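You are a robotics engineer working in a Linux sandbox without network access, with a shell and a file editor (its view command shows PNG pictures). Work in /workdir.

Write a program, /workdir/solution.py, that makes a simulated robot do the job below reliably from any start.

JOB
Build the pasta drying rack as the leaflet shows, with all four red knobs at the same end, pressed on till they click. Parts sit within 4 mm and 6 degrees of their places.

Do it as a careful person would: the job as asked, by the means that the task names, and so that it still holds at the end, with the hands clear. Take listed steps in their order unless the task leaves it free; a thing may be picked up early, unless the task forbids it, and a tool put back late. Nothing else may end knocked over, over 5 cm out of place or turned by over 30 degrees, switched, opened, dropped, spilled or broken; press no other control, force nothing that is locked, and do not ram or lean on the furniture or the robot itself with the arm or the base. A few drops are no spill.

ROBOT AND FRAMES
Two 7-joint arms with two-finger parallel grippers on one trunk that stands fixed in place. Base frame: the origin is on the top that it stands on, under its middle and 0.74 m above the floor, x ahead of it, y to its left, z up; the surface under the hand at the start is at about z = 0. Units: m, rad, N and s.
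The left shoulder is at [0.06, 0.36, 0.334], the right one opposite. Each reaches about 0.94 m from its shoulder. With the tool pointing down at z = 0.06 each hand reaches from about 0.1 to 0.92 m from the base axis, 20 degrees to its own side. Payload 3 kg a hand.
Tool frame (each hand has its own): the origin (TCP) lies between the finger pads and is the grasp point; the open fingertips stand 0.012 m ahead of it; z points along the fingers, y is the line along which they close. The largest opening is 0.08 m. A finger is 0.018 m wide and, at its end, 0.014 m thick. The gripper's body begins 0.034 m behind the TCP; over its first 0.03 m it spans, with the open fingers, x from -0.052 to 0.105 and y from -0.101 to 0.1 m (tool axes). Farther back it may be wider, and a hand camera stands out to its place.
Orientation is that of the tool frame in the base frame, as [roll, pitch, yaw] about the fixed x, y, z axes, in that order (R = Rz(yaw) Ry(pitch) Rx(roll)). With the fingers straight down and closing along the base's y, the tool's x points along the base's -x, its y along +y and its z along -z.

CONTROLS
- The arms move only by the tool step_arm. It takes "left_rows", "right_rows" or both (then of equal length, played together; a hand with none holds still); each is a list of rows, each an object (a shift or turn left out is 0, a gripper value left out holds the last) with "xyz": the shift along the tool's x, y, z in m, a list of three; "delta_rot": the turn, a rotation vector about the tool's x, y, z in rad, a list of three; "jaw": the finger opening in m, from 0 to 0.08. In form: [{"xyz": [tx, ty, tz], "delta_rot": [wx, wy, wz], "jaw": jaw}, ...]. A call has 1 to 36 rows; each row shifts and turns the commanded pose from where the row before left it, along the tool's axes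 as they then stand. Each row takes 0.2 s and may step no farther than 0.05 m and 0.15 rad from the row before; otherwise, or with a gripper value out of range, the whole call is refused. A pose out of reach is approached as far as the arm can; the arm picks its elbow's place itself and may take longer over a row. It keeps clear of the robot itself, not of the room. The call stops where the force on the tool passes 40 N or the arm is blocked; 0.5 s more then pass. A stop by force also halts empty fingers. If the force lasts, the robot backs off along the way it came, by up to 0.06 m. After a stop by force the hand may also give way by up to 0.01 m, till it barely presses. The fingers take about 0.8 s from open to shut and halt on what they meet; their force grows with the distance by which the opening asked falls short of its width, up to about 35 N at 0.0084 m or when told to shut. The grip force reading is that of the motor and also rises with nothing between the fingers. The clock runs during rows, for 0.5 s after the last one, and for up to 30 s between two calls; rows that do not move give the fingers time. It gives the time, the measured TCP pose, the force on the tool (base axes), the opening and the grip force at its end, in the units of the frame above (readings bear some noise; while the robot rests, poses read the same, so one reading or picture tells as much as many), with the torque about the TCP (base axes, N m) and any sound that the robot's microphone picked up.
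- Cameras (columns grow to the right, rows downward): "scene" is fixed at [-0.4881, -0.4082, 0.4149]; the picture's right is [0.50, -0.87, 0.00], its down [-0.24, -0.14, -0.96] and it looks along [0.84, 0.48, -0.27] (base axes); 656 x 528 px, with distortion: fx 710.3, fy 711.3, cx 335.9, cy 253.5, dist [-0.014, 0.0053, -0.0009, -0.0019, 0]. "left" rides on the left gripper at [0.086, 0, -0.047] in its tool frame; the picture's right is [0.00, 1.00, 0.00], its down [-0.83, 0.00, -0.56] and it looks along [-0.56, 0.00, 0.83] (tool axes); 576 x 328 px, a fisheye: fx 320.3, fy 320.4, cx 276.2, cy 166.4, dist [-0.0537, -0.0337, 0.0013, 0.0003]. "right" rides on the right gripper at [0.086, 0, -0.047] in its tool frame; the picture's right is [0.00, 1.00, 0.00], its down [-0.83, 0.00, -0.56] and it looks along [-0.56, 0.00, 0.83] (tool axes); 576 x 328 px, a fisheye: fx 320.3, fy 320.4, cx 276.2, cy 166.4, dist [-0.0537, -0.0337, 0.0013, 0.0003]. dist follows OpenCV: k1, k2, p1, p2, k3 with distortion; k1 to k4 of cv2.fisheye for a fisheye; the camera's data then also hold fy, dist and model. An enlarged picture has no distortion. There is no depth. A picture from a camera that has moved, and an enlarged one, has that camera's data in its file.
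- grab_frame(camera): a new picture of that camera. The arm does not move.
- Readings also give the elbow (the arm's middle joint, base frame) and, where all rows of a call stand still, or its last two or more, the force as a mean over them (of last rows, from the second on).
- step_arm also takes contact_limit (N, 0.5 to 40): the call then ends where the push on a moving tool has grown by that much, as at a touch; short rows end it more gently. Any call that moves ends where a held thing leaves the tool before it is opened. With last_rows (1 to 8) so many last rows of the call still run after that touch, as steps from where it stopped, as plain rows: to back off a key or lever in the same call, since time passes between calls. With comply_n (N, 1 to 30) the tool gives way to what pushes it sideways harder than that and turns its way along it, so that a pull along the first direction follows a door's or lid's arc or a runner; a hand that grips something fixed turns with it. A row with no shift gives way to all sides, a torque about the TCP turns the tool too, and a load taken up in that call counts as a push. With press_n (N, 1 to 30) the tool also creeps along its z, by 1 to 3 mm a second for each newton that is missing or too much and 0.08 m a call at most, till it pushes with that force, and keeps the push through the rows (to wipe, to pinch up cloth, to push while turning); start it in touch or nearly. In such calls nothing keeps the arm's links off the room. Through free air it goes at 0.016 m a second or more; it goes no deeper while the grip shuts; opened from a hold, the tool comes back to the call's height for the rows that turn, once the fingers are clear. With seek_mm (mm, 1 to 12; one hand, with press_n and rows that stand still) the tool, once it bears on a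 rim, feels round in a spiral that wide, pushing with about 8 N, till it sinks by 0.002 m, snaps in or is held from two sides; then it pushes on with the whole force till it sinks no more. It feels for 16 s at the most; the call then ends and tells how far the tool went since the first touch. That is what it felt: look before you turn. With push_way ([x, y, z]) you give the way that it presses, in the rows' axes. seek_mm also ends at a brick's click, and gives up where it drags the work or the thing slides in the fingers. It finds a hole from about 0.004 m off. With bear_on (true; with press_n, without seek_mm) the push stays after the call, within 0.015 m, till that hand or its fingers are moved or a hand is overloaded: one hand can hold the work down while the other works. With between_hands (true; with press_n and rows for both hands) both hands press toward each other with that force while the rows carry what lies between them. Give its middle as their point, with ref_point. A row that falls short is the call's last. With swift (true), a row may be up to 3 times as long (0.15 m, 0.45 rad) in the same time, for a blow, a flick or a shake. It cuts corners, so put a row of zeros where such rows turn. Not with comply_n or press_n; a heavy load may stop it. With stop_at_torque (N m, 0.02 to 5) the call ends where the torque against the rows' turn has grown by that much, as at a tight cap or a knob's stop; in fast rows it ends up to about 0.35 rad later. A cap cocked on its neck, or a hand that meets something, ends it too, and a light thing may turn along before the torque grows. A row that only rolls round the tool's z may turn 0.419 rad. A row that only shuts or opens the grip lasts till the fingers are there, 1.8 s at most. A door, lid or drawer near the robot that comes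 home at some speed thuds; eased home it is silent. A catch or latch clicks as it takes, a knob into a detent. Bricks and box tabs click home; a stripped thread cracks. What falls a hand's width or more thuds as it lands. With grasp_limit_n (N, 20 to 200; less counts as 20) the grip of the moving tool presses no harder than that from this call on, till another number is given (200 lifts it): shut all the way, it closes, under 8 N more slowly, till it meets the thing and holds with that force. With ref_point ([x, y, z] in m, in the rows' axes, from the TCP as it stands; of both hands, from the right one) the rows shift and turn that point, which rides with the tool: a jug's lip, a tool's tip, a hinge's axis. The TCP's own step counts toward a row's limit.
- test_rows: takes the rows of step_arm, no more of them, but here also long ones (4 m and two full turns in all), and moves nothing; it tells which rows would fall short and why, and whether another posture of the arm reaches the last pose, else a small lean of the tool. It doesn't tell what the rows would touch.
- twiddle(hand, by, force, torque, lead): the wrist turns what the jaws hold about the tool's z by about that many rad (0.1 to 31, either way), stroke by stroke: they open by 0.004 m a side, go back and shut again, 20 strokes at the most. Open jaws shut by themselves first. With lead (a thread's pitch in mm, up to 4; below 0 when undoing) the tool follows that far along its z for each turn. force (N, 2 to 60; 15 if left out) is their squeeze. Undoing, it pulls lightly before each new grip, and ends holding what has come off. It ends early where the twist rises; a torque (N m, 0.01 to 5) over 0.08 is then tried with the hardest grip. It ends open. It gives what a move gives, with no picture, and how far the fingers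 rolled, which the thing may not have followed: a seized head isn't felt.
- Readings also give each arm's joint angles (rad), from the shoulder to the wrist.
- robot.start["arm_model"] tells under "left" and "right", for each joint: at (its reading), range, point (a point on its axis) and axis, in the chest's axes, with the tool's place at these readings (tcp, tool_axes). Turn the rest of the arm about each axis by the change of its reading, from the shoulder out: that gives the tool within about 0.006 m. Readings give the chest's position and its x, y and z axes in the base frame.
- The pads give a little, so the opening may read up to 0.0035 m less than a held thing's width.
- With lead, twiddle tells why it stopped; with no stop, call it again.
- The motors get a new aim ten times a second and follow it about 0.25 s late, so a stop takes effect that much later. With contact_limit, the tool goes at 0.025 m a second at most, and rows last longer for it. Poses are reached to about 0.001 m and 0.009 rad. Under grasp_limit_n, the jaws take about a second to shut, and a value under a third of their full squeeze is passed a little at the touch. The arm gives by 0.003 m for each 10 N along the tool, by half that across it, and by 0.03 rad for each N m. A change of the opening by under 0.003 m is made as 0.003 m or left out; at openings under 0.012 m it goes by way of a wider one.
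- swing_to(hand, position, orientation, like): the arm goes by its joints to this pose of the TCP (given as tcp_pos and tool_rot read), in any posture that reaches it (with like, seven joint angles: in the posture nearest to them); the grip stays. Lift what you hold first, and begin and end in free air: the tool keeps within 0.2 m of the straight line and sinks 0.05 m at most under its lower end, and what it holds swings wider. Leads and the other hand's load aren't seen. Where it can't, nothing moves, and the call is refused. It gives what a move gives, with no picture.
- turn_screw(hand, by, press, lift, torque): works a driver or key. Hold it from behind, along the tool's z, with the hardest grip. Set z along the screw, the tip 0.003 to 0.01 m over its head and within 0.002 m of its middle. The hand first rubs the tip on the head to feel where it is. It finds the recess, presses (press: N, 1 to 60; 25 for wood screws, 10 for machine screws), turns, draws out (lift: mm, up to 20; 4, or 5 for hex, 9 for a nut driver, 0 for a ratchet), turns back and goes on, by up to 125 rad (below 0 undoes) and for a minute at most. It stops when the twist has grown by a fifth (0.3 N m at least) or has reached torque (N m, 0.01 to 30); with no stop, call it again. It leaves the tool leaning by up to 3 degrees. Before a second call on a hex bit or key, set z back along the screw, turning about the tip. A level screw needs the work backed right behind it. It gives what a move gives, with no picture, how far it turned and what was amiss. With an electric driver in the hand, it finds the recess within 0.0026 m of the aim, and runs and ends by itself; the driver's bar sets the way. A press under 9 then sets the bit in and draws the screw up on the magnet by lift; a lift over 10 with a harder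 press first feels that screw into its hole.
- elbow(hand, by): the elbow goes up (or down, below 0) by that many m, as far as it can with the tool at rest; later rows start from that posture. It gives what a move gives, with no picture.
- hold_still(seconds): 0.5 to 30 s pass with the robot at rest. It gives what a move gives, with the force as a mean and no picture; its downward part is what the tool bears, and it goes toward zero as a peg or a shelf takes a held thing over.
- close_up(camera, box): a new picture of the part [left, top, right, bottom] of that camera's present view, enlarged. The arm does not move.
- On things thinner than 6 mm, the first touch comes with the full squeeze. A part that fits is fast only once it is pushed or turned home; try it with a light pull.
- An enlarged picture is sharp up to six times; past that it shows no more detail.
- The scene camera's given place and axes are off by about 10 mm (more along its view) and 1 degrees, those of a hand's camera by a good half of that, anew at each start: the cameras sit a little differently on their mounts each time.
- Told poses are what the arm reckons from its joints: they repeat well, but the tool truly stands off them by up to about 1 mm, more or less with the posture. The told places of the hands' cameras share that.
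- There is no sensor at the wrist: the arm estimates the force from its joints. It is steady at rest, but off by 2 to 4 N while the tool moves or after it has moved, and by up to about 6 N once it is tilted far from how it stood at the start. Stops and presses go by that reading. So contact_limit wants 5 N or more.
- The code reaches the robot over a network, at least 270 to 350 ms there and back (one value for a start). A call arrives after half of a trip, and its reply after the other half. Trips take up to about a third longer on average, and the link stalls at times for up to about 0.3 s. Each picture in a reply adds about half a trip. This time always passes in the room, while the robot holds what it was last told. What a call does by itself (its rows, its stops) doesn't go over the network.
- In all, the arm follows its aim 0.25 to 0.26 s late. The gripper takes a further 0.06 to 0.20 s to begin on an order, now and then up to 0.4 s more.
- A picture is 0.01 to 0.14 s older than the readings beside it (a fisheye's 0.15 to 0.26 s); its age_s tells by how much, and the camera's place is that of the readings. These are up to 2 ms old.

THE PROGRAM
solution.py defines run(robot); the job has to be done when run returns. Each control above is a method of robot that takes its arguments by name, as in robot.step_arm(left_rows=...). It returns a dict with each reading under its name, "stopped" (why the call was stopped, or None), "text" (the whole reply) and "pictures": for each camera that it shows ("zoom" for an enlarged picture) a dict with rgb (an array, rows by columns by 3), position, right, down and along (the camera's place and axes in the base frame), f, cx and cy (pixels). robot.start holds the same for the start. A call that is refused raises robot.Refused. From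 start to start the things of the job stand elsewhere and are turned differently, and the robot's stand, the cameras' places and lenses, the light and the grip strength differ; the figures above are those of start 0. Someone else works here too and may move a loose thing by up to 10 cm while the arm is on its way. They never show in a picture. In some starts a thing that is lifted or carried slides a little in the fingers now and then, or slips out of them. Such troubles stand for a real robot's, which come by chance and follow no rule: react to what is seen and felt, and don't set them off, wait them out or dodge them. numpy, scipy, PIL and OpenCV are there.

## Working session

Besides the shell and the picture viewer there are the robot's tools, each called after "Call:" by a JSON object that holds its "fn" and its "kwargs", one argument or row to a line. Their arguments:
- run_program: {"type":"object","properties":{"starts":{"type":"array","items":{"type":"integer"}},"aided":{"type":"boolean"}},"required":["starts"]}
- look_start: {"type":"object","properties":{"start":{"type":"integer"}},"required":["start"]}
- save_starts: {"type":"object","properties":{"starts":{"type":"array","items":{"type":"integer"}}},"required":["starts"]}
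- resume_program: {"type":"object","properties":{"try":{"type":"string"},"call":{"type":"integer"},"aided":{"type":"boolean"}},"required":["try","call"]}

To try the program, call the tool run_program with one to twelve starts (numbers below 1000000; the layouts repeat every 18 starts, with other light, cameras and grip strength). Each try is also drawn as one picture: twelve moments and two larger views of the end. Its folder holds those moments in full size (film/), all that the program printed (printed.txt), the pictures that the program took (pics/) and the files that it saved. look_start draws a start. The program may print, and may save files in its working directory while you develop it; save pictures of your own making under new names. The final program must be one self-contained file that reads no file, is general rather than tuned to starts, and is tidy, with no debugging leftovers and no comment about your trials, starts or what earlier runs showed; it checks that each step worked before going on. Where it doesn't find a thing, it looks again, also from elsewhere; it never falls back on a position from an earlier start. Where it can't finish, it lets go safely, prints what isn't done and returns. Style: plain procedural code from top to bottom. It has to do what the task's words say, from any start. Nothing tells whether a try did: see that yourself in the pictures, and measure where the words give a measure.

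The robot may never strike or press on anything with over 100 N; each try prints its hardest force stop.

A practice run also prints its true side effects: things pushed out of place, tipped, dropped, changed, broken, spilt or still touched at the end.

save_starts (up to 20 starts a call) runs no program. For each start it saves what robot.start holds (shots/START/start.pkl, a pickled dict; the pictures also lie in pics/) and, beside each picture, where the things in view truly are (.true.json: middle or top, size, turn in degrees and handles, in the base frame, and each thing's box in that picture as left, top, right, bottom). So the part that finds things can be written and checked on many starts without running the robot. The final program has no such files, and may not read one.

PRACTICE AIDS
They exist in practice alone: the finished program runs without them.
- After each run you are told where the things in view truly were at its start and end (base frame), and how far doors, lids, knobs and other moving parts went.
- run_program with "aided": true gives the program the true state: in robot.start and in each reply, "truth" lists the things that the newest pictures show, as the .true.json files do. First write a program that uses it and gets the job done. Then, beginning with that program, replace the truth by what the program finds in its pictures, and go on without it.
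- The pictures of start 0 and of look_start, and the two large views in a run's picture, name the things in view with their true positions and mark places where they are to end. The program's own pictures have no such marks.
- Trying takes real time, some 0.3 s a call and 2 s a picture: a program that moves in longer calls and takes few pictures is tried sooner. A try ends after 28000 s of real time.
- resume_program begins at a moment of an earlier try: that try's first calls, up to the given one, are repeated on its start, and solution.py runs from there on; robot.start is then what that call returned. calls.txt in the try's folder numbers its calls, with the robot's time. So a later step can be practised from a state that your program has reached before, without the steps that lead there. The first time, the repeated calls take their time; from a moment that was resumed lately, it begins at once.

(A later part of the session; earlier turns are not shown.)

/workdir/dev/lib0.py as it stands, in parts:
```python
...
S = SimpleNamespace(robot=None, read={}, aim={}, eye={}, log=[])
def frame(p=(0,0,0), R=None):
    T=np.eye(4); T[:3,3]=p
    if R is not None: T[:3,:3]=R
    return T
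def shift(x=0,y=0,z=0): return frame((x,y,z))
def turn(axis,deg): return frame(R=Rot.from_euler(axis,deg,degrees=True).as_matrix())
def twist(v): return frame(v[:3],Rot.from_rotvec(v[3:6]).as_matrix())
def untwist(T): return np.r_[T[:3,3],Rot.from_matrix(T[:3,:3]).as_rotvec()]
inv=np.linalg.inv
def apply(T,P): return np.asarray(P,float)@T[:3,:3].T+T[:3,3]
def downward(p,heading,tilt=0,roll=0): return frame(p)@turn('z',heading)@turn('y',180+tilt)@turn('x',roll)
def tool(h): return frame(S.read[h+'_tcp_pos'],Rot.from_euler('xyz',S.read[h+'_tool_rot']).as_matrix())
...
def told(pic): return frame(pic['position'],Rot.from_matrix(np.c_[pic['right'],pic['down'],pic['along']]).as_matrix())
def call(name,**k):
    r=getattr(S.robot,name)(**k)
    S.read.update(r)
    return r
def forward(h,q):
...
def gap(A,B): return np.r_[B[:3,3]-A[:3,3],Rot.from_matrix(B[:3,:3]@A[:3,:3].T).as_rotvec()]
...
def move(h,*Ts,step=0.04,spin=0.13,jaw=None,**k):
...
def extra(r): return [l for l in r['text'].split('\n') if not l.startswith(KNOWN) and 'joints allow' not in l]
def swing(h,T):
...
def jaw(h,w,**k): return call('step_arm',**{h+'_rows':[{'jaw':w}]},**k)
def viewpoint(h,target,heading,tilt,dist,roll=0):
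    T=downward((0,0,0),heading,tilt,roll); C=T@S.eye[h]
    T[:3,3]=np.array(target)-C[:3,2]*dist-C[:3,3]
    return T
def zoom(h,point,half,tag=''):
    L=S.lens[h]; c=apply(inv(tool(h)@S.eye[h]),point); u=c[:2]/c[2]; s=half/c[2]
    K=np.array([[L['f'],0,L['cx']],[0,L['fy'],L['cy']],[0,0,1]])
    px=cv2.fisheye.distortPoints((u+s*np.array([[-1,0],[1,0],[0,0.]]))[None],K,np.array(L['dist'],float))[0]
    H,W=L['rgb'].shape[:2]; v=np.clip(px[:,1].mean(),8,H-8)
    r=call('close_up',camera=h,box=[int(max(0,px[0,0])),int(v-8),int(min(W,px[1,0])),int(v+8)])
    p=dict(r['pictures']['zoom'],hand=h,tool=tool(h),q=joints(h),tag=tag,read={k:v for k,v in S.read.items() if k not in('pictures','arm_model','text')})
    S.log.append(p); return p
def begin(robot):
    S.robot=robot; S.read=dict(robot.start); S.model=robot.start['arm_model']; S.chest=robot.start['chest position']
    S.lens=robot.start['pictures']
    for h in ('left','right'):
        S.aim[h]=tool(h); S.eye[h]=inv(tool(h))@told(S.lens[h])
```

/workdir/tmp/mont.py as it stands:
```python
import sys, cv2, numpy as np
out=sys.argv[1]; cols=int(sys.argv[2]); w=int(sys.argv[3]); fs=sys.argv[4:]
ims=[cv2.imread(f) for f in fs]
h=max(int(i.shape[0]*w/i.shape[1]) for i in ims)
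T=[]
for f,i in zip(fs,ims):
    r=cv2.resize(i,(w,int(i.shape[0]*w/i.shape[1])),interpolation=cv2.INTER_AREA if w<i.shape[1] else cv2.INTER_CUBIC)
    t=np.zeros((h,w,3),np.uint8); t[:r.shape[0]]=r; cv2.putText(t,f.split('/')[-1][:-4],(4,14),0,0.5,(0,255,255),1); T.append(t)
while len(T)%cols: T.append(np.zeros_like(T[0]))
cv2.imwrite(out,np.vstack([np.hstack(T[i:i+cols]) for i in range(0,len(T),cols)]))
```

```bash
cd /workdir; cut -c1-200 runs/005*/printed.txt | head -24; ls runs/005*/; python3 tmp/mont.py tmp/m.png 4 490 $(ls runs/005*/pics/*zoom.png | tail -13 | head -12)
```

```text
swing left [ 0.6  0.1  0.2  0.4  2.  -0.6] [ 0.02 -0.   -0.02  0.   -0.01 -0.    0.01] 1.9 []
swing right [ 0.4 -0.3 -0.2 -1.6  3.  -0.4] [ 0. -0. -0.  0. -0. -0.  0.] 4.3 []
swing left [ 0.2  0.1  0.4 -3.   3.4  1.4] [-0.02 -0.    0.02 -0.   -0.    0.   -0.  ] 7.1 []
swing left [ 0.2  0.3 -0.1 -1.6 -1.7  0.5] [-0.02  0.    0.03 -0.    0.02  0.   -0.02] 9.6 []
swing left [-0.2  0.  -0.5 -3.4 -6.4  1.4] [-0.03  0.    0.03 -0.    0.01  0.   -0.01] 11.9 []
swing left [-0.3  0.2  0.5 -0.6 -4.6  5.7] [ 0.    0.   -0.01 -0.   -0.   -0.   -0.01] 14.4 []
swing left [-0.  -0.5 -0.4  3.   5.6 -0.2] [ 0.   -0.01 -0.01  0.   -0.   -0.    0.  ] 16.9 []
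swing left [-0.2  0.3 -0.   3.7 -3.4  1.5] [ 0.02 -0.   -0.02 -0.    0.   -0.   -0.  ] 19.3 []
swing left [-0.5 -0.1  0.5 -1.6 -5.5 -0.3] [ 0.01  0.   -0.01 -0.   -0.    0.    0.  ] 22.3 []
swing refused left 0.048504489847388935 it found no way there; nothing moved
swing left [-0.2 -0.   0.3  1.7 -1.  -1.4] [-0.03 -0.    0.03 -0.   -0.    0.    0.  ] 26.9 []
swing left [-0.7  0.1  0.5  1.2  0.8 -3. ] [ 0.01 -0.   -0.01  0.    0.   -0.   -0.  ] 29.0 []
swing left [-0.1 -0.4 -0.1 -1.7 -2.5 -5.2] [-0.01  0.    0.01 -0.    0.    0.    0.  ] 31.7 []
swing left [-0.1 -0.1 -0.4  1.4 -3.  -2.2] [-0.13 -0.    0.13 -0.   -0.    0.    0.  ] 35.1 []
0.08 0.0801 0.0 36.2
0.04 0.0399 0.1 38.1
0.02 0.0201 0.0 40.0
0.0 0.0 35.0 41.8
swing left [ 0.4 -0.1  0.4  0.5 -1.6  1.3] [ 0.07  0.   -0.07 -0.    0.01  0.   -0.01] 46.7 []
swing left [-0.4  1.   0.1 -3.   1.4  0.4] [ 0.02 -0.   -0.02  0.    0.   -0.01  0.  ] 49.7 []
swing left [-0.6 -0.2 -0.  -3.8  1.4  1. ] [ 0.01 -0.   -0.01  0.   -0.   -0.    0.  ] 52.7 []
swing left [-0.1 -0.6  0.1  3.6 -0.   0.6] [ 0.02  0.   -0.02 -0.   -0.01  0.    0.01] 55.2 []
swing right [ 0.4 -0.   0.3  3.   0.4 -0.4] [-0.  0.  0. -0. -0.  0.  0.] 58.3 []
swing right [-0.   0.6  0.4  1.6  0.3 -1.7] [-0.1 -0.   0.1  0.  -0.   0.   0. ] 60.6 []
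calls.txt
film
film.png
log.pkl
pics
printed.txt
solution.py
```

View /workdir/tmp/m.png

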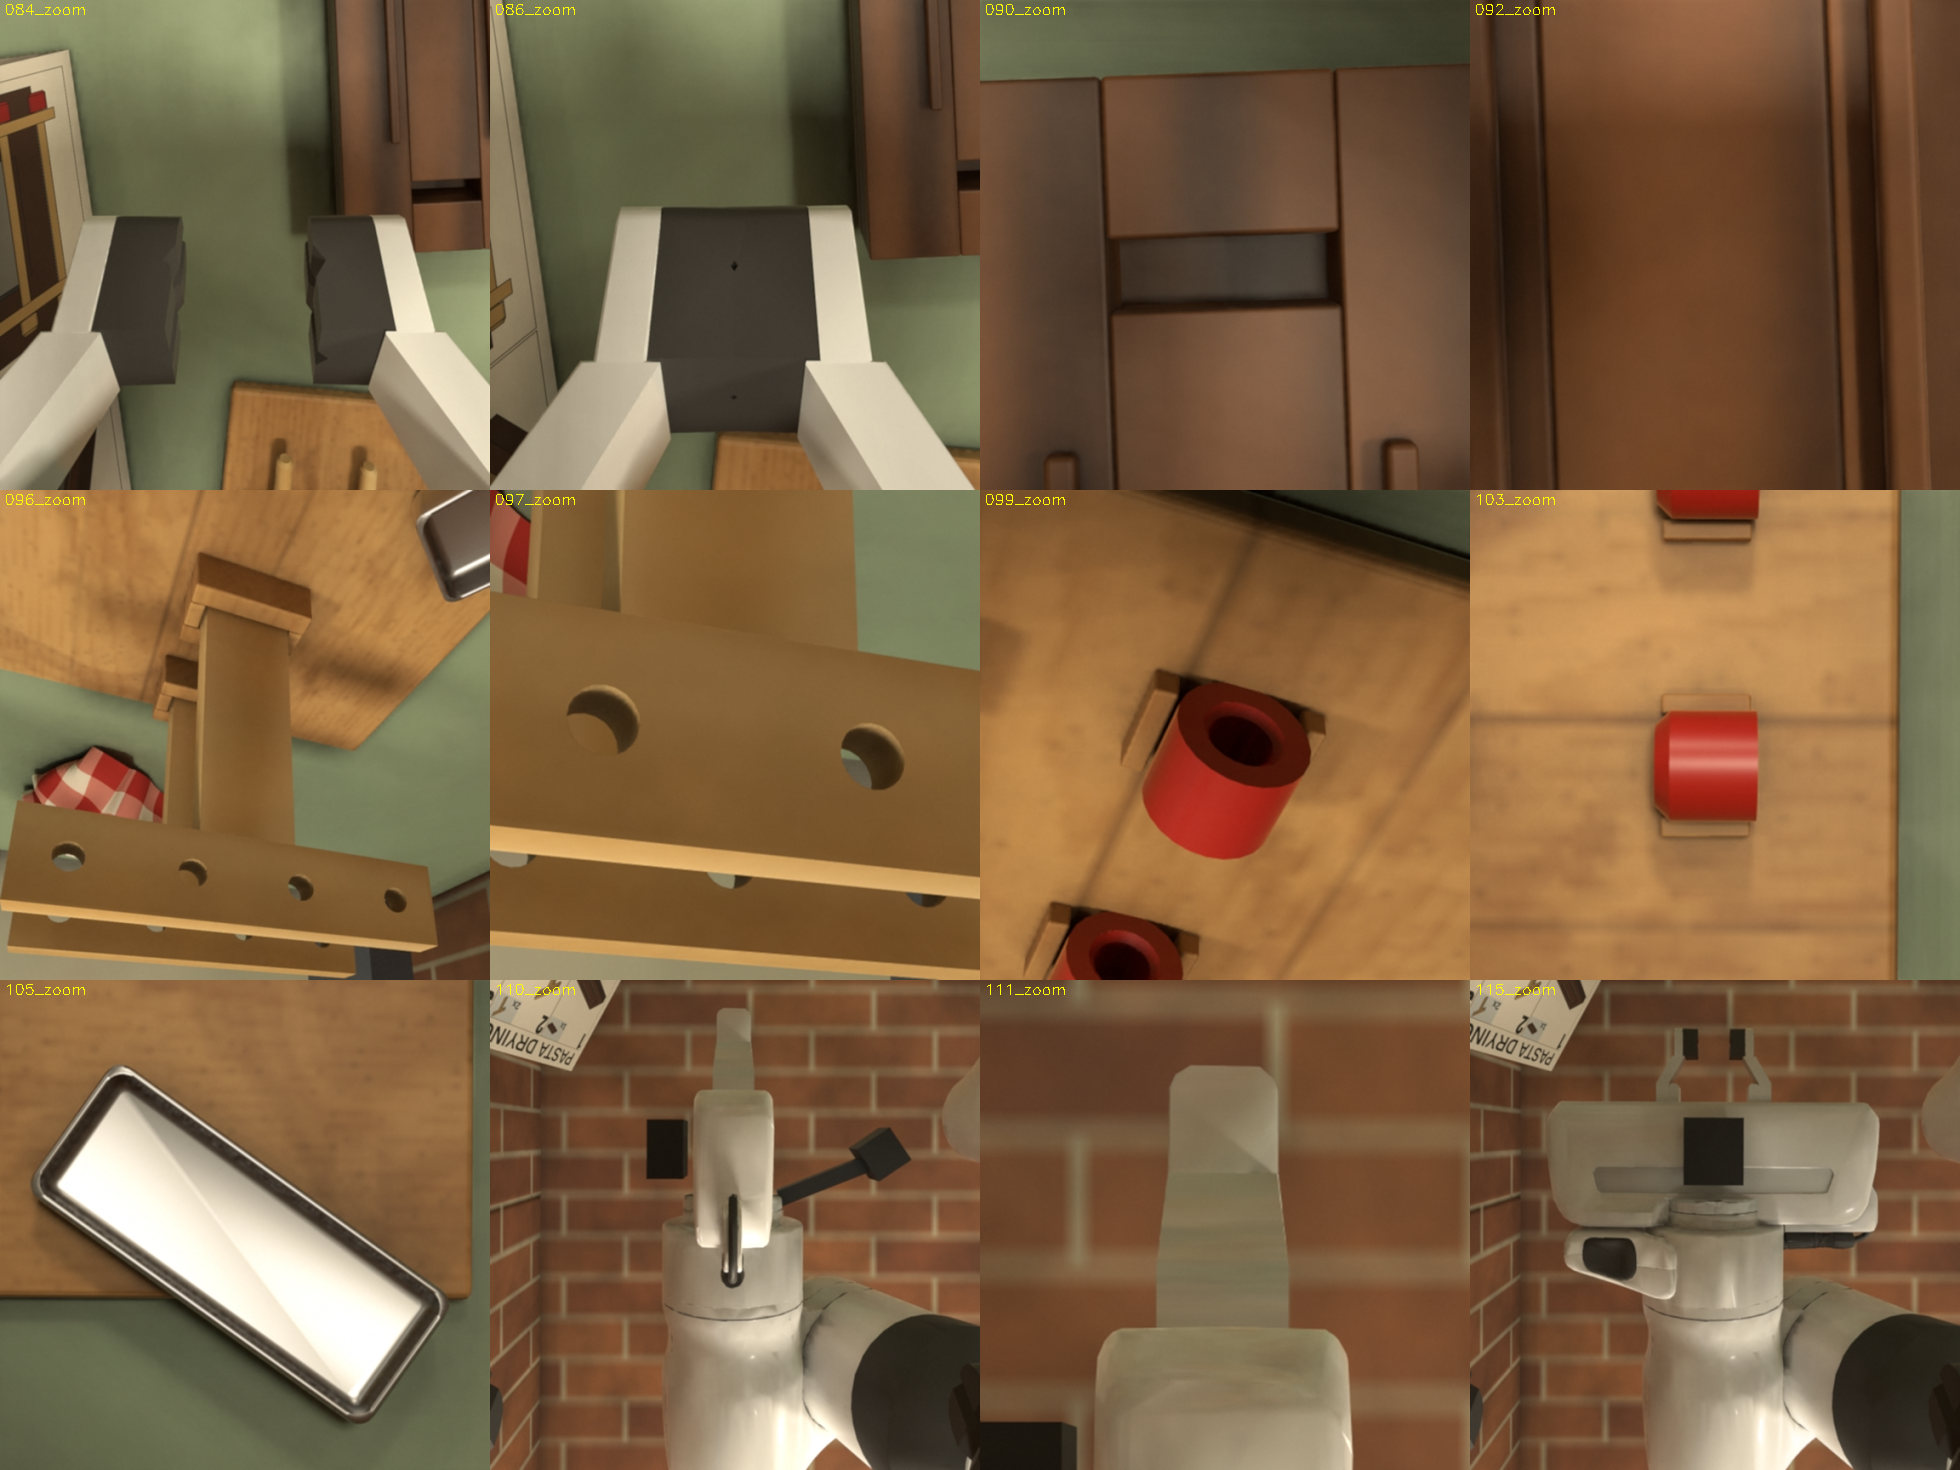

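```bash
cd /workdir; cat > dev/vis0.py <<'E'
from scipy.optimize import least_squares
from scipy.ndimage import gaussian_filter1d
def unit(v):
    v=np.asarray(v,float); return v/np.maximum(np.linalg.norm(v,axis=-1,keepdims=True),1e-12)
def line(a,b,face=(0,0,0),other=None,radius=0.,every=0.003,inset=0.0015):
    a,b=np.array(a,float),np.array(b,float); L=np.linalg.norm(b-a); d=(b-a)/L
    t=np.linspace(inset,L-inset,max(2,int(L/every)))
    return np.c_[a+t[:,None]*d,np.tile(np.r_[d,face,face if other is None else other,radius],(len(t),1))]
def ring(x,radius,facing,y=0.,z=0.,wall=1,n=36):
    a=np.arange(n)*2*np.pi/n; out=np.c_[0*a,np.cos(a),np.sin(a)]; f=np.tile([facing,0,0],(n,1))
    return np.c_[(x,y,z)+radius*out,np.cross([1,0,0],out),f,out if wall else f,0*a]
def box(lo,hi,**k):
    c=np.array([lo,hi],float); E=np.eye(3); out=[]
    for i in range(3):
        j,l=(i+1)%3,(i+2)%3
        for s in (0,1):
            for t in (0,1):
                p=E[j]*c[s,j]+E[l]*c[t,l]
                out.append(line(p+E[i]*c[0,i],p+E[i]*c[1,i],E[j]*(2*s-1),E[l]*(2*t-1),**k))
    return np.vstack(out)
def project(pic,P): return P[...,:2]/np.maximum(P[...,2:],1e-3)*pic['f']+(pic['cx']-0.5,pic['cy']-0.5)
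def samples(pic,edges,T):
    eye=inv(T)[:3,3]; v=unit(eye-edges[:,:3])
    P=edges[:,:3]+edges[:,12:]*unit(np.cross(edges[:,3:6],v))
    C=apply(T,P); px=project(pic,C); t=unit(project(pic,apply(T,P+1e-4*edges[:,3:6]))-px)
    ok=(np.maximum((edges[:,6:9]*v).sum(1),(edges[:,9:12]*v).sum(1))>=0)&(C[:,2]>0.02)&(px>4).all(1)&(px<np.array(pic['rgb'].shape[1::-1])-5).all(1)
    return P[ok],px[ok],t[ok],C[ok,2]
def profile(pic,px,t,reach):
    n=np.c_[-t[:,1],t[:,0]]; s=np.arange(-reach-3,reach+3.01,0.5)
    if 'float' not in pic: pic['float']=pic['rgb'].astype(np.float32)
    acc=0
    for a in (-2,-1,0,1,2):
        g=(px[:,None]+a*t[:,None]+s[None,:,None]*n[:,None]).astype(np.float32)
        acc=acc+cv2.remap(pic['float'],g[...,0],g[...,1],cv2.INTER_CUBIC,borderMode=cv2.BORDER_REPLICATE)/5
    g=np.linalg.norm(gaussian_filter1d(acc,1.6,axis=1,order=1),axis=2)*2
    l,m,r=g[:,:-2],g[:,1:-1],g[:,2:]
    peak=(m>l)&(m>=r)&(m>2.5)
    return n,s[1:-1]+0.25*(l-r)/np.minimum(l-2*m+r,-1e-6)*peak,peak*m/(m+8)
def fit(views,x,prior,reaches=(0.008,0.003,0.001)):
    x=np.array(x,float); x0=x.copy()
    for reach in reaches:
        data=[]
        for pic,edges,place in views:
            P,px,t,z=samples(pic,edges,place(x))
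            if len(P)==0: continue
            w=max(2.,reach*pic['f']/np.median(z)); data.append((pic,place,P,px,w)+profile(pic,px,t,np.ceil(w)))
        offs=lambda x:[((project(pic,apply(place(x),P))-px)*n).sum(1) for pic,place,P,px,w,n,s,g in data]
        for narrow in (0.7,0.5,0.35,0.25):
            o=offs(x); R=[];W=[]
            for d,(pic,place,P,px,w,n,s,g) in zip(o,data):
                sig=max(0.7,w*narrow); sc=g*np.exp(-0.5*((s-d[:,None])/sig)**2); i=np.arange(len(d)),sc.argmax(1)
                R.append(s[i]-d);W.append(sc[i])
            r,w_=np.concatenate(R),np.concatenate(W); o=np.concatenate(o)
            J=np.array([(np.concatenate(offs(x+1e-6*e))-o)/1e-6 for e in np.eye(len(x))]).T
            H=J.T@(J*w_[:,None])+np.diag(1/np.array(prior)**2)
            x+=np.linalg.solve(H,J.T@(w_*r)-(x-x0)/np.array(prior)**2)
    good=(abs(r)<1.2)&(w_>0.02)
    return x,good.mean(),r[good].std()
def draw(pic,items,k=1):
    im=cv2.resize(pic['rgb'],None,fx=k,fy=k,interpolation=cv2.INTER_CUBIC)[...,::-1].copy()
    for edges,T in items:
        for p in samples(pic,edges,T)[1]: cv2.circle(im,tuple(int(round(((a+.5)*k-.5)*16)) for a in p),16,(255,255,0),-1,cv2.LINE_AA,4)
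    return im
def sheet(ims,cols,name='tmp/m.png',w=None):
    if w: ims=[cv2.resize(i,(w,w),interpolation=cv2.INTER_AREA) for i in ims]
    ims=list(ims)
    while len(ims)%cols: ims.append(ims[0]*0)
    cv2.imwrite(name,np.vstack([np.hstack(ims[i:i+cols]) for i in range(0,len(ims),cols)]))
E
cat > tmp/c1.py <<'E'
exec(open('dev/lib0.py').read()); exec(open('dev/vis0.py').read())
np.set_printoptions(precision=2,suppress=True,linewidth=160)
L=pickle.load(open('runs/005_start8/log.pkl','rb'))
BASE=np.vstack([box((-.125,-.06,-.034),(.125,.06,0),every=0.004)]+[line((x,-.02,0),(x,.02,0)) for x in (-.0968,-.0832,.0832,.0968)])
B=shift(0.291,0.128,0.034)@turn('z',93)
ims=[];EY={}
for h in ('left','right'):
    P=[p for p in L if p['hand']==h and p['tag']=='base']
    E0=inv(P[0]['tool'])@told(P[0])
    print('told eye spread',np.std([untwist(inv(E0)@inv(p['tool'])@told(p)) for p in L if p['hand']==h],axis=0)*1e3)
    M=[]
    for p in P:
        T0=inv(told(p))@B
        x,q,sd=fit([(p,BASE,lambda x:shift(*x)@T0)],np.zeros(3),[.01]*3,(0.015,0.005)); T0=shift(*x)@T0
        x,q,sd=fit([(p,BASE,lambda x:T0@twist(x))],np.zeros(6),[.01]*3+[.02]*3,(0.004,0.002,0.001)); M.append(T0@twist(x))
        ims.append(draw(p,[(BASE,M[-1])])); print(round(q,2),round(sd,2),end='; ')
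    def res(x): return np.array([gap(B@twist(x[6:]),told(p)@twist(x[:6])@m)*[1,1,1,.1,.1,.1] for p,m in zip(P,M)])*1e3
    s=least_squares(lambda x:res(x).ravel(),np.zeros(12)); print('\n',h,s.x*1e3); print(res(s.x)*[1,1,1,10,10,10])
    EY[h]=s.x[:6]
pickle.dump(EY,open('tmp/ey.pkl','wb'))
sheet(ims[:4]+ims[11:15],4,w=490)
E
python3 tmp/c1.py
```

```text
told eye spread [0.23 0.19 0.17 1.43 1.39 1.82]
0.99 0.34; 0.92 0.59; 0.99 0.37; 0.98 0.27; 0.96 0.39; 0.99 0.3; 1.0 0.4; 0.98 0.27; 0.97 0.36; 0.99 0.25; 
 left [  6.37   0.68  -2.04 -10.02   4.31  -9.37   0.28  -0.66  -2.34  -7.32   3.44   4.35]
[[  0.42   0.24   0.06  -2.46   0.94   2.4 ]
 [  0.26  -0.15   0.13  -4.61   5.07  -2.46]
 [  0.19  -0.08  -0.08  -4.34   1.86   0.19]
 [  0.53  -0.21  -0.09   4.31   4.08   0.47]
 [ -0.5    0.53   0.42  -4.33 -14.98  -0.  ]
 [ -0.23   0.12  -0.22   4.87  -3.84   0.9 ]
 [ -0.16  -0.08  -0.59   7.11  -0.01   0.43]
 [  0.22  -0.23   0.4   -4.69   0.33  -0.66]
 [ -0.51   0.18   0.23   0.41   3.07  -0.9 ]
 [ -0.22  -0.32  -0.26   3.72   3.48  -0.38]]
told eye spread [0.21 0.28 0.28 1.08 1.18 1.58]
1.0 0.23; 0.8 0.34; 0.98 0.36; 1.0 0.24; 0.97 0.38; 1.0 0.32; 0.96 0.43; 1.0 0.17; 1.0 0.28; 1.0 0.25; 
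 right [-0.86 -4.54  9.7   2.83  7.86 -5.78 -0.76 -1.   -1.64 -3.18  0.12 -4.5 ]
[[ 0.43 -0.04  0.3   0.29 -1.21  0.04]
 [-0.16  0.12  0.1  -1.22 -0.45  0.93]
 [ 0.46 -0.14 -0.17  1.08  5.76  0.22]
 [ 0.41  0.29  0.3  -1.25  1.69 -0.48]
 [-0.29 -0.35 -0.43  1.92  1.02  0.88]
 [-0.26 -0.04 -0.39  2.29 -8.14 -2.09]
 [-0.38 -0.07 -0.29 -0.71 -3.47 -1.42]
 [ 0.2  -0.17  0.17 -2.87  3.81 -0.36]
 [-0.06  0.22  0.14 -0.16  0.7   1.55]
 [-0.36  0.19  0.26  0.63  0.29  0.75]]
```

View /workdir/tmp/m.png

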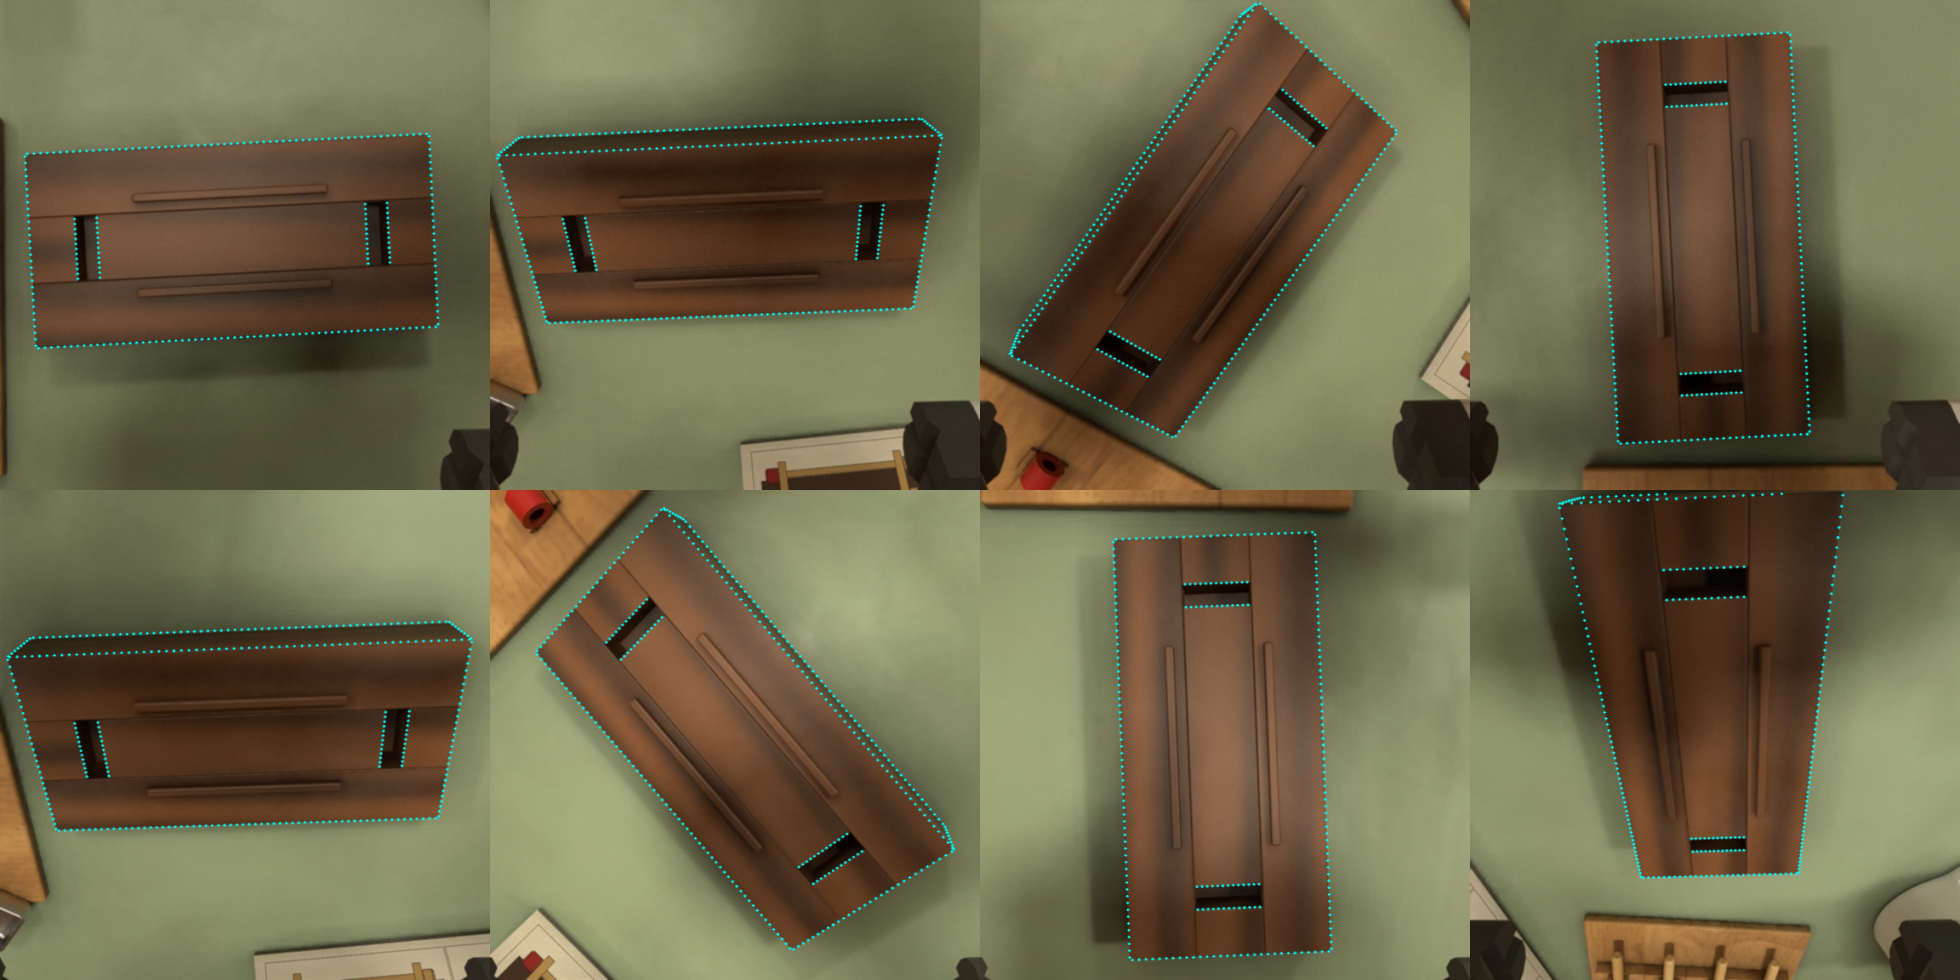

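```bash
cd /workdir; cat > tmp/c2.py <<'E'
exec(open('dev/lib0.py').read()); exec(open('dev/vis0.py').read())
np.set_printoptions(precision=2,suppress=True,linewidth=160)
L=pickle.load(open('runs/005_start8/log.pkl','rb'))
st=pickle.load(open('shots/8/start.pkl','rb')); S.model=st['arm_model']; S.chest=st['chest position']
EY=pickle.load(open('tmp/ey.pkl','rb'))
e=0.0003
BASE=np.vstack([box((-.125+e,-.06+e,-.034+e),(.125-e,.06-e,-e),every=0.004)])
B=shift(0.291,0.1275,0.034)@turn('z',93)
for h in ('left','right'):
    P=[p for p in L if p['hand']==h and p['tag']=='base']
    E0=inv(P[0]['tool'])@told(P[0]); E0=E0@twist(np.mean([untwist(inv(E0)@inv(p['tool'])@told(p)) for p in L if p['hand']==h],axis=0))
    print(untwist(E0)*1e3)
    if h=='left':
      for p in [p for p in L if p['hand']==h]: print(p['tag'],gap(p['tool'],told(p)@inv(E0))*1e3,gap(p['tool'],forward(h,p['q'])[0])*1e3)
    for name,cam in (('told',told),('tool',lambda p:p['tool']@E0)):
        V=[(p,BASE,lambda x,C=cam(p):inv(C@twist(x[:6]))@B@twist(x[6:])) for p in P]
        x,q,sd=fit(V,np.r_[EY[h],np.zeros(6)],[.01]*12,(0.004,0.003,0.002,0.002)); print(h,name,x*1e3,q,sd)
        D=[]
        for p,_,pl in V:
            T=pl(x); y,q,sd=fit([(p,BASE,lambda y:shift(*y[:3])@twist([0,0,0,0,0,y[3]])@T)],np.zeros(4),[.01]*4,(0.002,0.001)); D.append(y*1e3)
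        print(np.std(D,axis=0))
E
python3 tmp/c2.py
```

```text
[  86.34   -1.61  -46.91 -469.4  -468.09 1519.64]
base [ 0.35  0.25  0.09 -1.57  0.04 -0.41] [-0.26 -0.28  0.13  0.62  0.78 -3.24]
base [-0.14  0.06  0.3  -1.68 -2.39 -0.08] [-0.32  0.13 -0.02  0.76 -0.59 -2.17]
base [ 0.17 -0.18 -0.12 -1.   -2.54  2.66] [ 0.19  0.04 -0.21 -0.55 -1.13  0.39]
base [ 0.28  0.03 -0.21  0.32 -2.6   2.24] [ 0.5   0.3   0.07 -0.36  0.34  1.58]
base [ 0.22  0.01  0.2   1.87  0.82 -0.39] [ 0.14  0.37  0.07 -1.04  1.56  0.63]
base [-0.07  0.48  0.02 -0.94 -2.85  0.6 ] [-0.4  -0.58  0.4  -1.57 -0.3  -1.33]
base [ 0.11 -0.13 -0.25  0.67 -3.68  0.4 ] [-0.1  -0.55  0.3  -0.55 -0.79 -1.02]
base [-0.23  0.02  0.03  0.41 -0.47 -0.77] [-0.05  0.05  0.2   0.43  0.16 -0.51]
base [-0.21 -0.05  0.38 -1.12 -1.49 -3.5 ] [ 0.24 -0.05  0.77 -1.48 -2.28 -1.25]
base [-0.01 -0.45 -0.3  -1.34 -1.16 -4.8 ] [ 0.03 -0.21 -0.03  0.69  0.82 -0.52]
fingers [ 0.01  0.   -0.04  0.49 -0.16  0.28] [ 0.17 -0.18  0.34 -0.61  0.78  0.06]
fingers [ 0.01  0.01 -0.04  0.54 -0.16  0.28] [ 0.17 -0.18  0.34 -0.61  0.78  0.06]
fingers [ 0.01 -0.   -0.03  0.44 -0.16  0.28] [ 0.17 -0.18  0.34 -0.61  0.78  0.06]
fingers [ 0.01 -0.   -0.03  0.44 -0.16  0.28] [ 0.17 -0.18  0.34 -0.61  0.78  0.06]
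rod [ 0.19  0.07  0.2  -1.76 -0.96  2.49] [ 0.35  0.55  0.23  0.26 -0.62  0.21]
rod [ 0.29 -0.04  0.06 -0.87 -1.36 -0.41] [ 0.08 -0.28 -0.25  0.08 -0.66 -0.93]
rods [-0.13  0.05 -0.25 -0.25 -1.06 -0.59] [-0.11  0.13 -0.05  1.55 -1.13 -0.3 ]
left told [  7.25   2.54  -1.87  -5.43   1.3    8.45   0.57  -0.72  -1.47  -6.58   1.26 -12.84] 0.9831065227592679 0.43525843134606673
[0.13 0.18 0.32 0.83]
left tool [ 5.98  1.87 -1.25 -5.73  4.96 -1.44  0.88 -0.12 -2.2  -3.08  0.16 -2.5 ] 0.9586077140169332 0.4941009517160319
[0.25 0.13 0.33 1.83]
[  86.61    1.3   -47.34 -467.5  -468.09 1520.26]
right told [ -1.29  -4.31  10.18   3.28   9.35 -11.91  -0.08  -0.98  -1.06  -5.03   2.76   1.77] 0.9669767441860465 0.5131737049313073
[0.22 0.25 0.3  0.85]
right tool [ -1.18  -4.08  10.43   4.59   9.9  -13.91  -0.13  -0.52  -1.31  -3.59   1.06   3.79] 0.9204651162790698 0.5405949277113296
[0.25 0.36 0.43 1.78]
```

```bash
cd /workdir; cat > tmp/c3.py <<'E'
exec(open('dev/lib0.py').read()); exec(open('dev/vis0.py').read())
L=pickle.load(open('runs/005_start8/log.pkl','rb'))
P=[p for p in L if p['tag']=='fingers']
ims=[]
for p in [P[0],P[1],P[3],P[4],P[5],P[7]]:
    im=(255*(p['rgb'][...,::-1]/255.)**0.7).astype(np.uint8).copy()
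    for k in range(0,576,50):
        cv2.line(im,(k,0),(k,6),(0,255,255));cv2.putText(im,str(k),(k+2,16),0,0.35,(0,255,255))
        cv2.line(im,(0,k),(6,k),(0,255,255));cv2.putText(im,str(k),(8,k+4),0,0.35,(0,255,255))
    ims.append(im); print(p['f'],p['cx'],p['cy'])
sheet(ims,3)
E
python3 tmp/c3.py
```

```text
350.8 281.4 109.7
496.1 278.6 34.9
831.2 272.0 -139.5
351.5 295.0 110.9
496.8 297.9 36.6
829.1 303.2 -131.5
```

View /workdir/tmp/m.png

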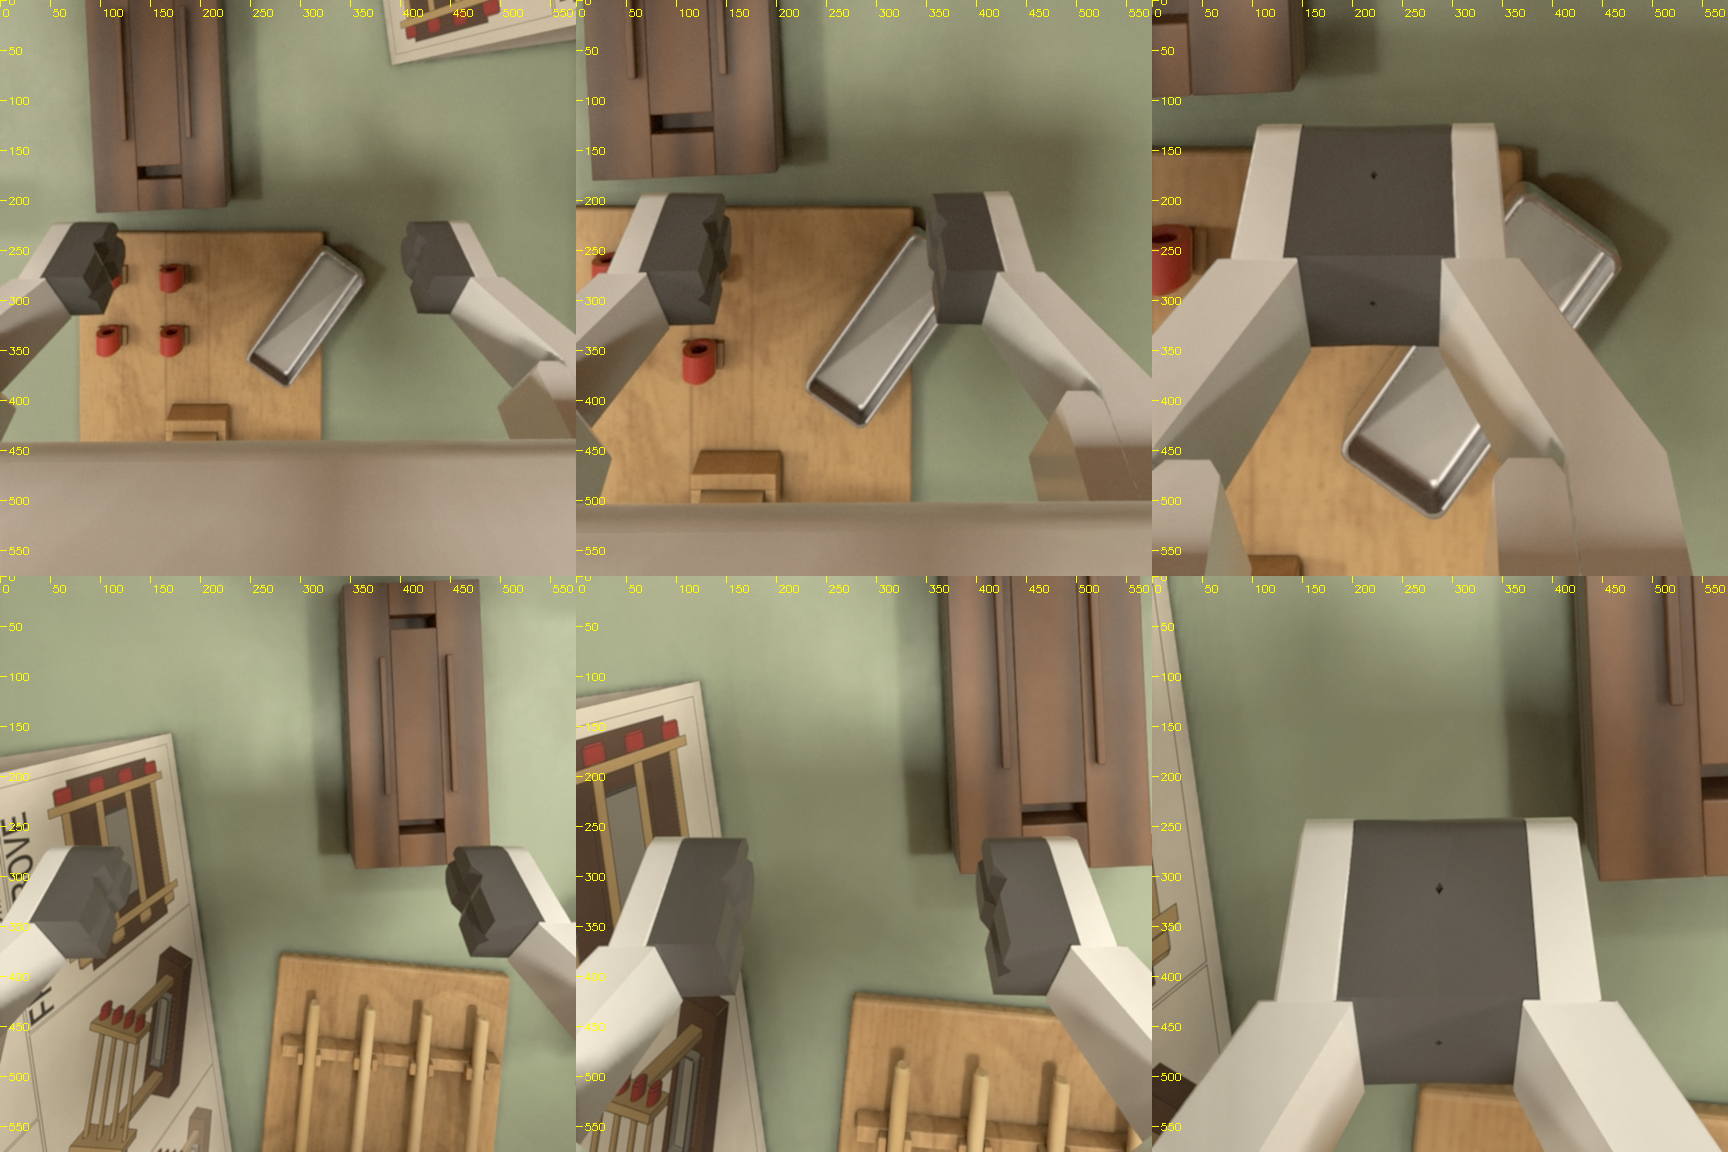

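```bash
cd /workdir; sed -i "s/^    print('swing',h.*/    if abs(joints(h)-q).max()>0.3 or extra(r): print('swing',h,np.round(joints(h)-q,2),r['time_s'],extra(r))/" dev/lib0.py
cat > dev/x2.py <<'E'
def run(robot):
    begin(robot)
    try: main()
    finally: pickle.dump(S.log,open('log.pkl','wb')); print(' '*3000)
def g(n): return [t for t in S.read['truth'] if t['name']==n]
def main():
    b=g('pasta rack base')[0]; B=frame(b['centre'][:2]+[0.034])@turn('z',b['yaw']); c=B[:3,3]
    park={'left':downward((0.35,0.5,0.4),0),'right':downward((0.35,-0.4,0.4),0)}
    for h in park: swing(h,park[h])
    for h,s in (('left',-1),('right',1)):
        t=(0.3,0.42,0) if h=='left' else (0.33,-0.2,0)
        swing(h,viewpoint(h,t,0,34,0.55))
        for w in (0.08,0.04,0.012):
            jaw(h,w); zoom(h,apply(tool(h),(0,0,-0.005)),0.035+w/2,'fingers')
        jaw(h,0.08); zoom(h,t,0.33,'survey')
        for hd,tilt,d,roll in ((0,34,0.35,0),(0,10,0.3,0),(0,34,0.3,30),(0,34,0.3,-25),(90,34,0.3,0),(90,0,0.3,0),(90,34,0.3,25),(90,34,0.3,-25),(170,10,0.3,0),(90,60,0.33,0),(45,34,0.22,0),(45,34,0.5,0)):
            if swing(h,viewpoint(h,c,s*hd,tilt,d,roll*s)): zoom(h,c,0.155,'base')
        swing(h,park[h])
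    h='right'; call('grab_frame',camera='scene')
    b=g('pasta rack base')[0]; print(b); yaw=b['yaw']%180; p=np.array(b['centre'][:2]+[0.034+0.012])
    swing(h,downward((p[0],p[1],0.3),yaw)); move(h,downward(p+(0,0,0.012),yaw))
    move(h,downward(p-(0,0,0.006),yaw),step=0.001,contact_limit=6); print(S.read['right_tcp_pos'],S.read['right_wrist_force'])
    r=call('hold_still',seconds=0.5); print(S.read['right_tcp_pos'],S.read['right_wrist_force'])
    move(h,shift(z=0.001)@S.aim[h]);  print(S.read['right_tcp_pos'],S.read['right_wrist_force'])
    r=jaw(h,0.0); print(r['right_gripper_width'],r['right_finger_force'],r['right_wrist_force'],extra(r)); zoom(h,tool(h)[:3,3],0.07,'ribs')
    z=S.aim[h][2,3]
    for k in (0.33,0.66,1):
        move(h,downward((p[0]+(0.35-p[0])*k,p[1],z),yaw+(90-yaw)*k),step=0.01,spin=0.06); r=S.read; print(r['right_gripper_width'],r['right_finger_force'],r['right_wrist_force'],r['right_moment'],extra(r))
    zoom(h,tool(h)[:3,3],0.07,'ribs')
    jaw(h,0.08); move(h,shift(z=0.2)@S.aim[h]);call('grab_frame',camera='scene'); print(g('pasta rack base'))
E
cat dev/lib0.py dev/x2.py > solution.py
```

```text
(no output)
```

Call:
{"fn": "run_program", "kwargs": {
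  "starts": [6,4,16],
  "aided": true
}}

```text
start 6: the program ran to its end; ended at 129 s after 83 calls; force stops 0; side effects: none; picture: runs/006_start6/film.png
truly, at the start (base frame, m): pasta rack base middle [0.243, 0.104, 0.019], turned 42.0 degrees; flour tray middle [0.418, -0.16, 0.018], turned -132.0 degrees; rack upright middle [0.354, -0.252, 0.094], turned -78.0 degrees; rack upright middle [0.367, -0.316, 0.094], turned -78.0 degrees; drying rod middle [0.227, 0.412, 0.027], turned -168.0 degrees; drying rod middle [0.276, 0.423, 0.027], turned -168.0 degrees; drying rod middle [0.326, 0.433, 0.027], turned -168.0 degrees; drying rod middle [0.374, 0.444, 0.027], turned 12.0 degrees; rod knob middle [0.241, -0.127, 0.021], turned 12.0 degrees; rod knob middle [0.253, -0.186, 0.021], turned 12.0 degrees; rod knob middle [0.3, -0.115, 0.021], turned 12.0 degrees; rod knob middle [0.312, -0.174, 0.021], turned 12.0 degrees; pasta rack leaflet middle [0.579, 0.34, 0.133], turned -86.0 degrees; rod board middle [0.301, 0.428, 0.014], turned -78.0 degrees
truly, at the end (base frame, m): pasta rack base middle [0.35, 0.103, 0.019], turned 90.0 degrees; flour tray middle [0.418, -0.16, 0.018], turned -132.0 degrees; drying rod middle [0.227, 0.412, 0.027], turned -168.0 degrees; drying rod middle [0.276, 0.423, 0.027], turned -168.0 degrees; drying rod middle [0.326, 0.433, 0.027], turned -168.0 degrees; drying rod middle [0.374, 0.444, 0.027], turned 12.0 degrees; rod knob middle [0.241, -0.127, 0.021], turned 12.0 degrees; rod knob middle [0.253, -0.186, 0.021], turned 12.0 degrees; rod knob middle [0.3, -0.115, 0.021], turned 12.0 degrees; rod knob middle [0.312, -0.174, 0.021], turned 12.0 degrees; pasta rack leaflet middle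 [0.579, 0.34, 0.133], turned -86.0 degrees; upright board middle [0.345, -0.208, 0.015], turned -78.0 degrees; rod board middle [0.301, 0.428, 0.014], turned -78.0 degrees

start 4: the program ran to its end; ended at 134 s after 83 calls; force stops 0; side effects: none; picture: runs/006_start4/film.png
truly, at the start (base frame, m): pasta rack base middle [0.256, 0.103, 0.019], turned 174.0 degrees; flour tray middle [0.424, -0.093, 0.018], turned -141.0 degrees; rack upright middle [0.342, -0.242, 0.094], turned -86.0 degrees; rack upright middle [0.347, -0.307, 0.094], turned -86.0 degrees; drying rod middle [0.229, 0.418, 0.027], turned -178.0 degrees; drying rod middle [0.28, 0.419, 0.027], turned -178.0 degrees; drying rod middle [0.33, 0.42, 0.027], turned -178.0 degrees; drying rod middle [0.38, 0.422, 0.027], turned 1.0 degrees; rod knob middle [0.246, -0.104, 0.021], turned 4.0 degrees; rod knob middle [0.251, -0.163, 0.021], turned 4.0 degrees; rod knob middle [0.306, -0.099, 0.021], turned 4.0 degrees; rod knob middle [0.311, -0.159, 0.021], turned 4.0 degrees; pasta rack leaflet middle [0.543, 0.317, 0.133], turned -90.0 degrees; rod board middle [0.304, 0.42, 0.014], turned -89.0 degrees
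truly, at the end (base frame, m): pasta rack base middle [0.35, 0.103, 0.019], turned 90.0 degrees; flour tray middle [0.424, -0.093, 0.018], turned -141.0 degrees; rack upright middle [0.342, -0.242, 0.094], turned -86.0 degrees; rack upright middle [0.347, -0.307, 0.094], turned -86.0 degrees; drying rod middle [0.229, 0.418, 0.027], turned -178.0 degrees; drying rod middle [0.28, 0.419, 0.027], turned -178.0 degrees; drying rod middle [0.33, 0.42, 0.027], turned -178.0 degrees; drying rod middle [0.38, 0.422, 0.027], turned 1.0 degrees; rod knob middle [0.246, -0.104, 0.021], turned 4.0 degrees; rod knob middle [0.306, -0.099, 0.021], turned 4.0 degrees; rod knob middle [0.311, -0.159, 0.021], turned 4.0 degrees; pasta rack leaflet middle [0.543, 0.317, 0.133], turned -90.0 degrees; upright board middle [0.339, -0.197, 0.015], turned -86.0 degrees; rod board middle [0.304, 0.42, 0.014], turned -89.0 degrees

start 16: the program ran to its end; ended at 123 s after 83 calls; force stops 0; side effects: none; picture: runs/006_start16/film.png
truly, at the start (base frame, m): pasta rack base middle [0.228, -0.006, 0.019], turned -1.0 degrees; flour tray middle [0.445, -0.198, 0.018], turned -15.0 degrees; rack upright middle [0.387, -0.362, 0.094], turned -84.0 degrees; rack upright middle [0.394, -0.427, 0.094], turned -84.0 degrees; drying rod middle [0.251, 0.367, 0.027], turned 153.0 degrees; drying rod middle [0.296, 0.344, 0.027], turned 153.0 degrees; drying rod middle [0.341, 0.322, 0.027], turned 153.0 degrees; drying rod middle [0.385, 0.299, 0.027], turned -27.0 degrees; rod knob middle [0.288, -0.227, 0.021], turned 6.0 degrees; rod knob middle [0.294, -0.286, 0.021], turned 6.0 degrees; rod knob middle [0.347, -0.22, 0.021], turned 6.0 degrees; rod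 knob middle [0.354, -0.28, 0.021], turned 6.0 degrees; pasta rack leaflet middle [0.602, 0.263, 0.133], turned -92.0 degrees; upright board middle [0.383, -0.317, 0.015], turned -84.0 degrees; gingham napkin middle [0.326, -0.618, 0.021], its own corners [[0.291, -0.567, 0.0], [0.237, -0.638, 0.0], [0.436, -0.716, 0.0], [0.397, -0.549, 0.0]], 32% lying open
truly, at the end (base frame, m): pasta rack base middle [0.351, -0.005, 0.019], turned -89.0 degrees; flour tray middle [0.445, -0.198, 0.018], turned -15.0 degrees; drying rod middle [0.251, 0.367, 0.027], turned 153.0 degrees; drying rod middle [0.296, 0.344, 0.027], turned 153.0 degrees; drying rod middle [0.341, 0.322, 0.027], turned 153.0 degrees; drying rod middle [0.385, 0.299, 0.027], turned -27.0 degrees; rod knob middle [0.288, -0.227, 0.021], turned 6.0 degrees; rod knob middle [0.294, -0.286, 0.021], turned 6.0 degrees; rod knob middle [0.347, -0.22, 0.021], turned 6.0 degrees; rod knob middle [0.354, -0.28, 0.021], turned 6.0 degrees; upright board middle [0.383, -0.317, 0.015], turned -84.0 degrees; pasta rack leaflet middle [0.602, 0.263, 0.133], turned -92.0 degrees; rod board middle [0.318, 0.333, 0.014], turned -117.0 degrees
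```

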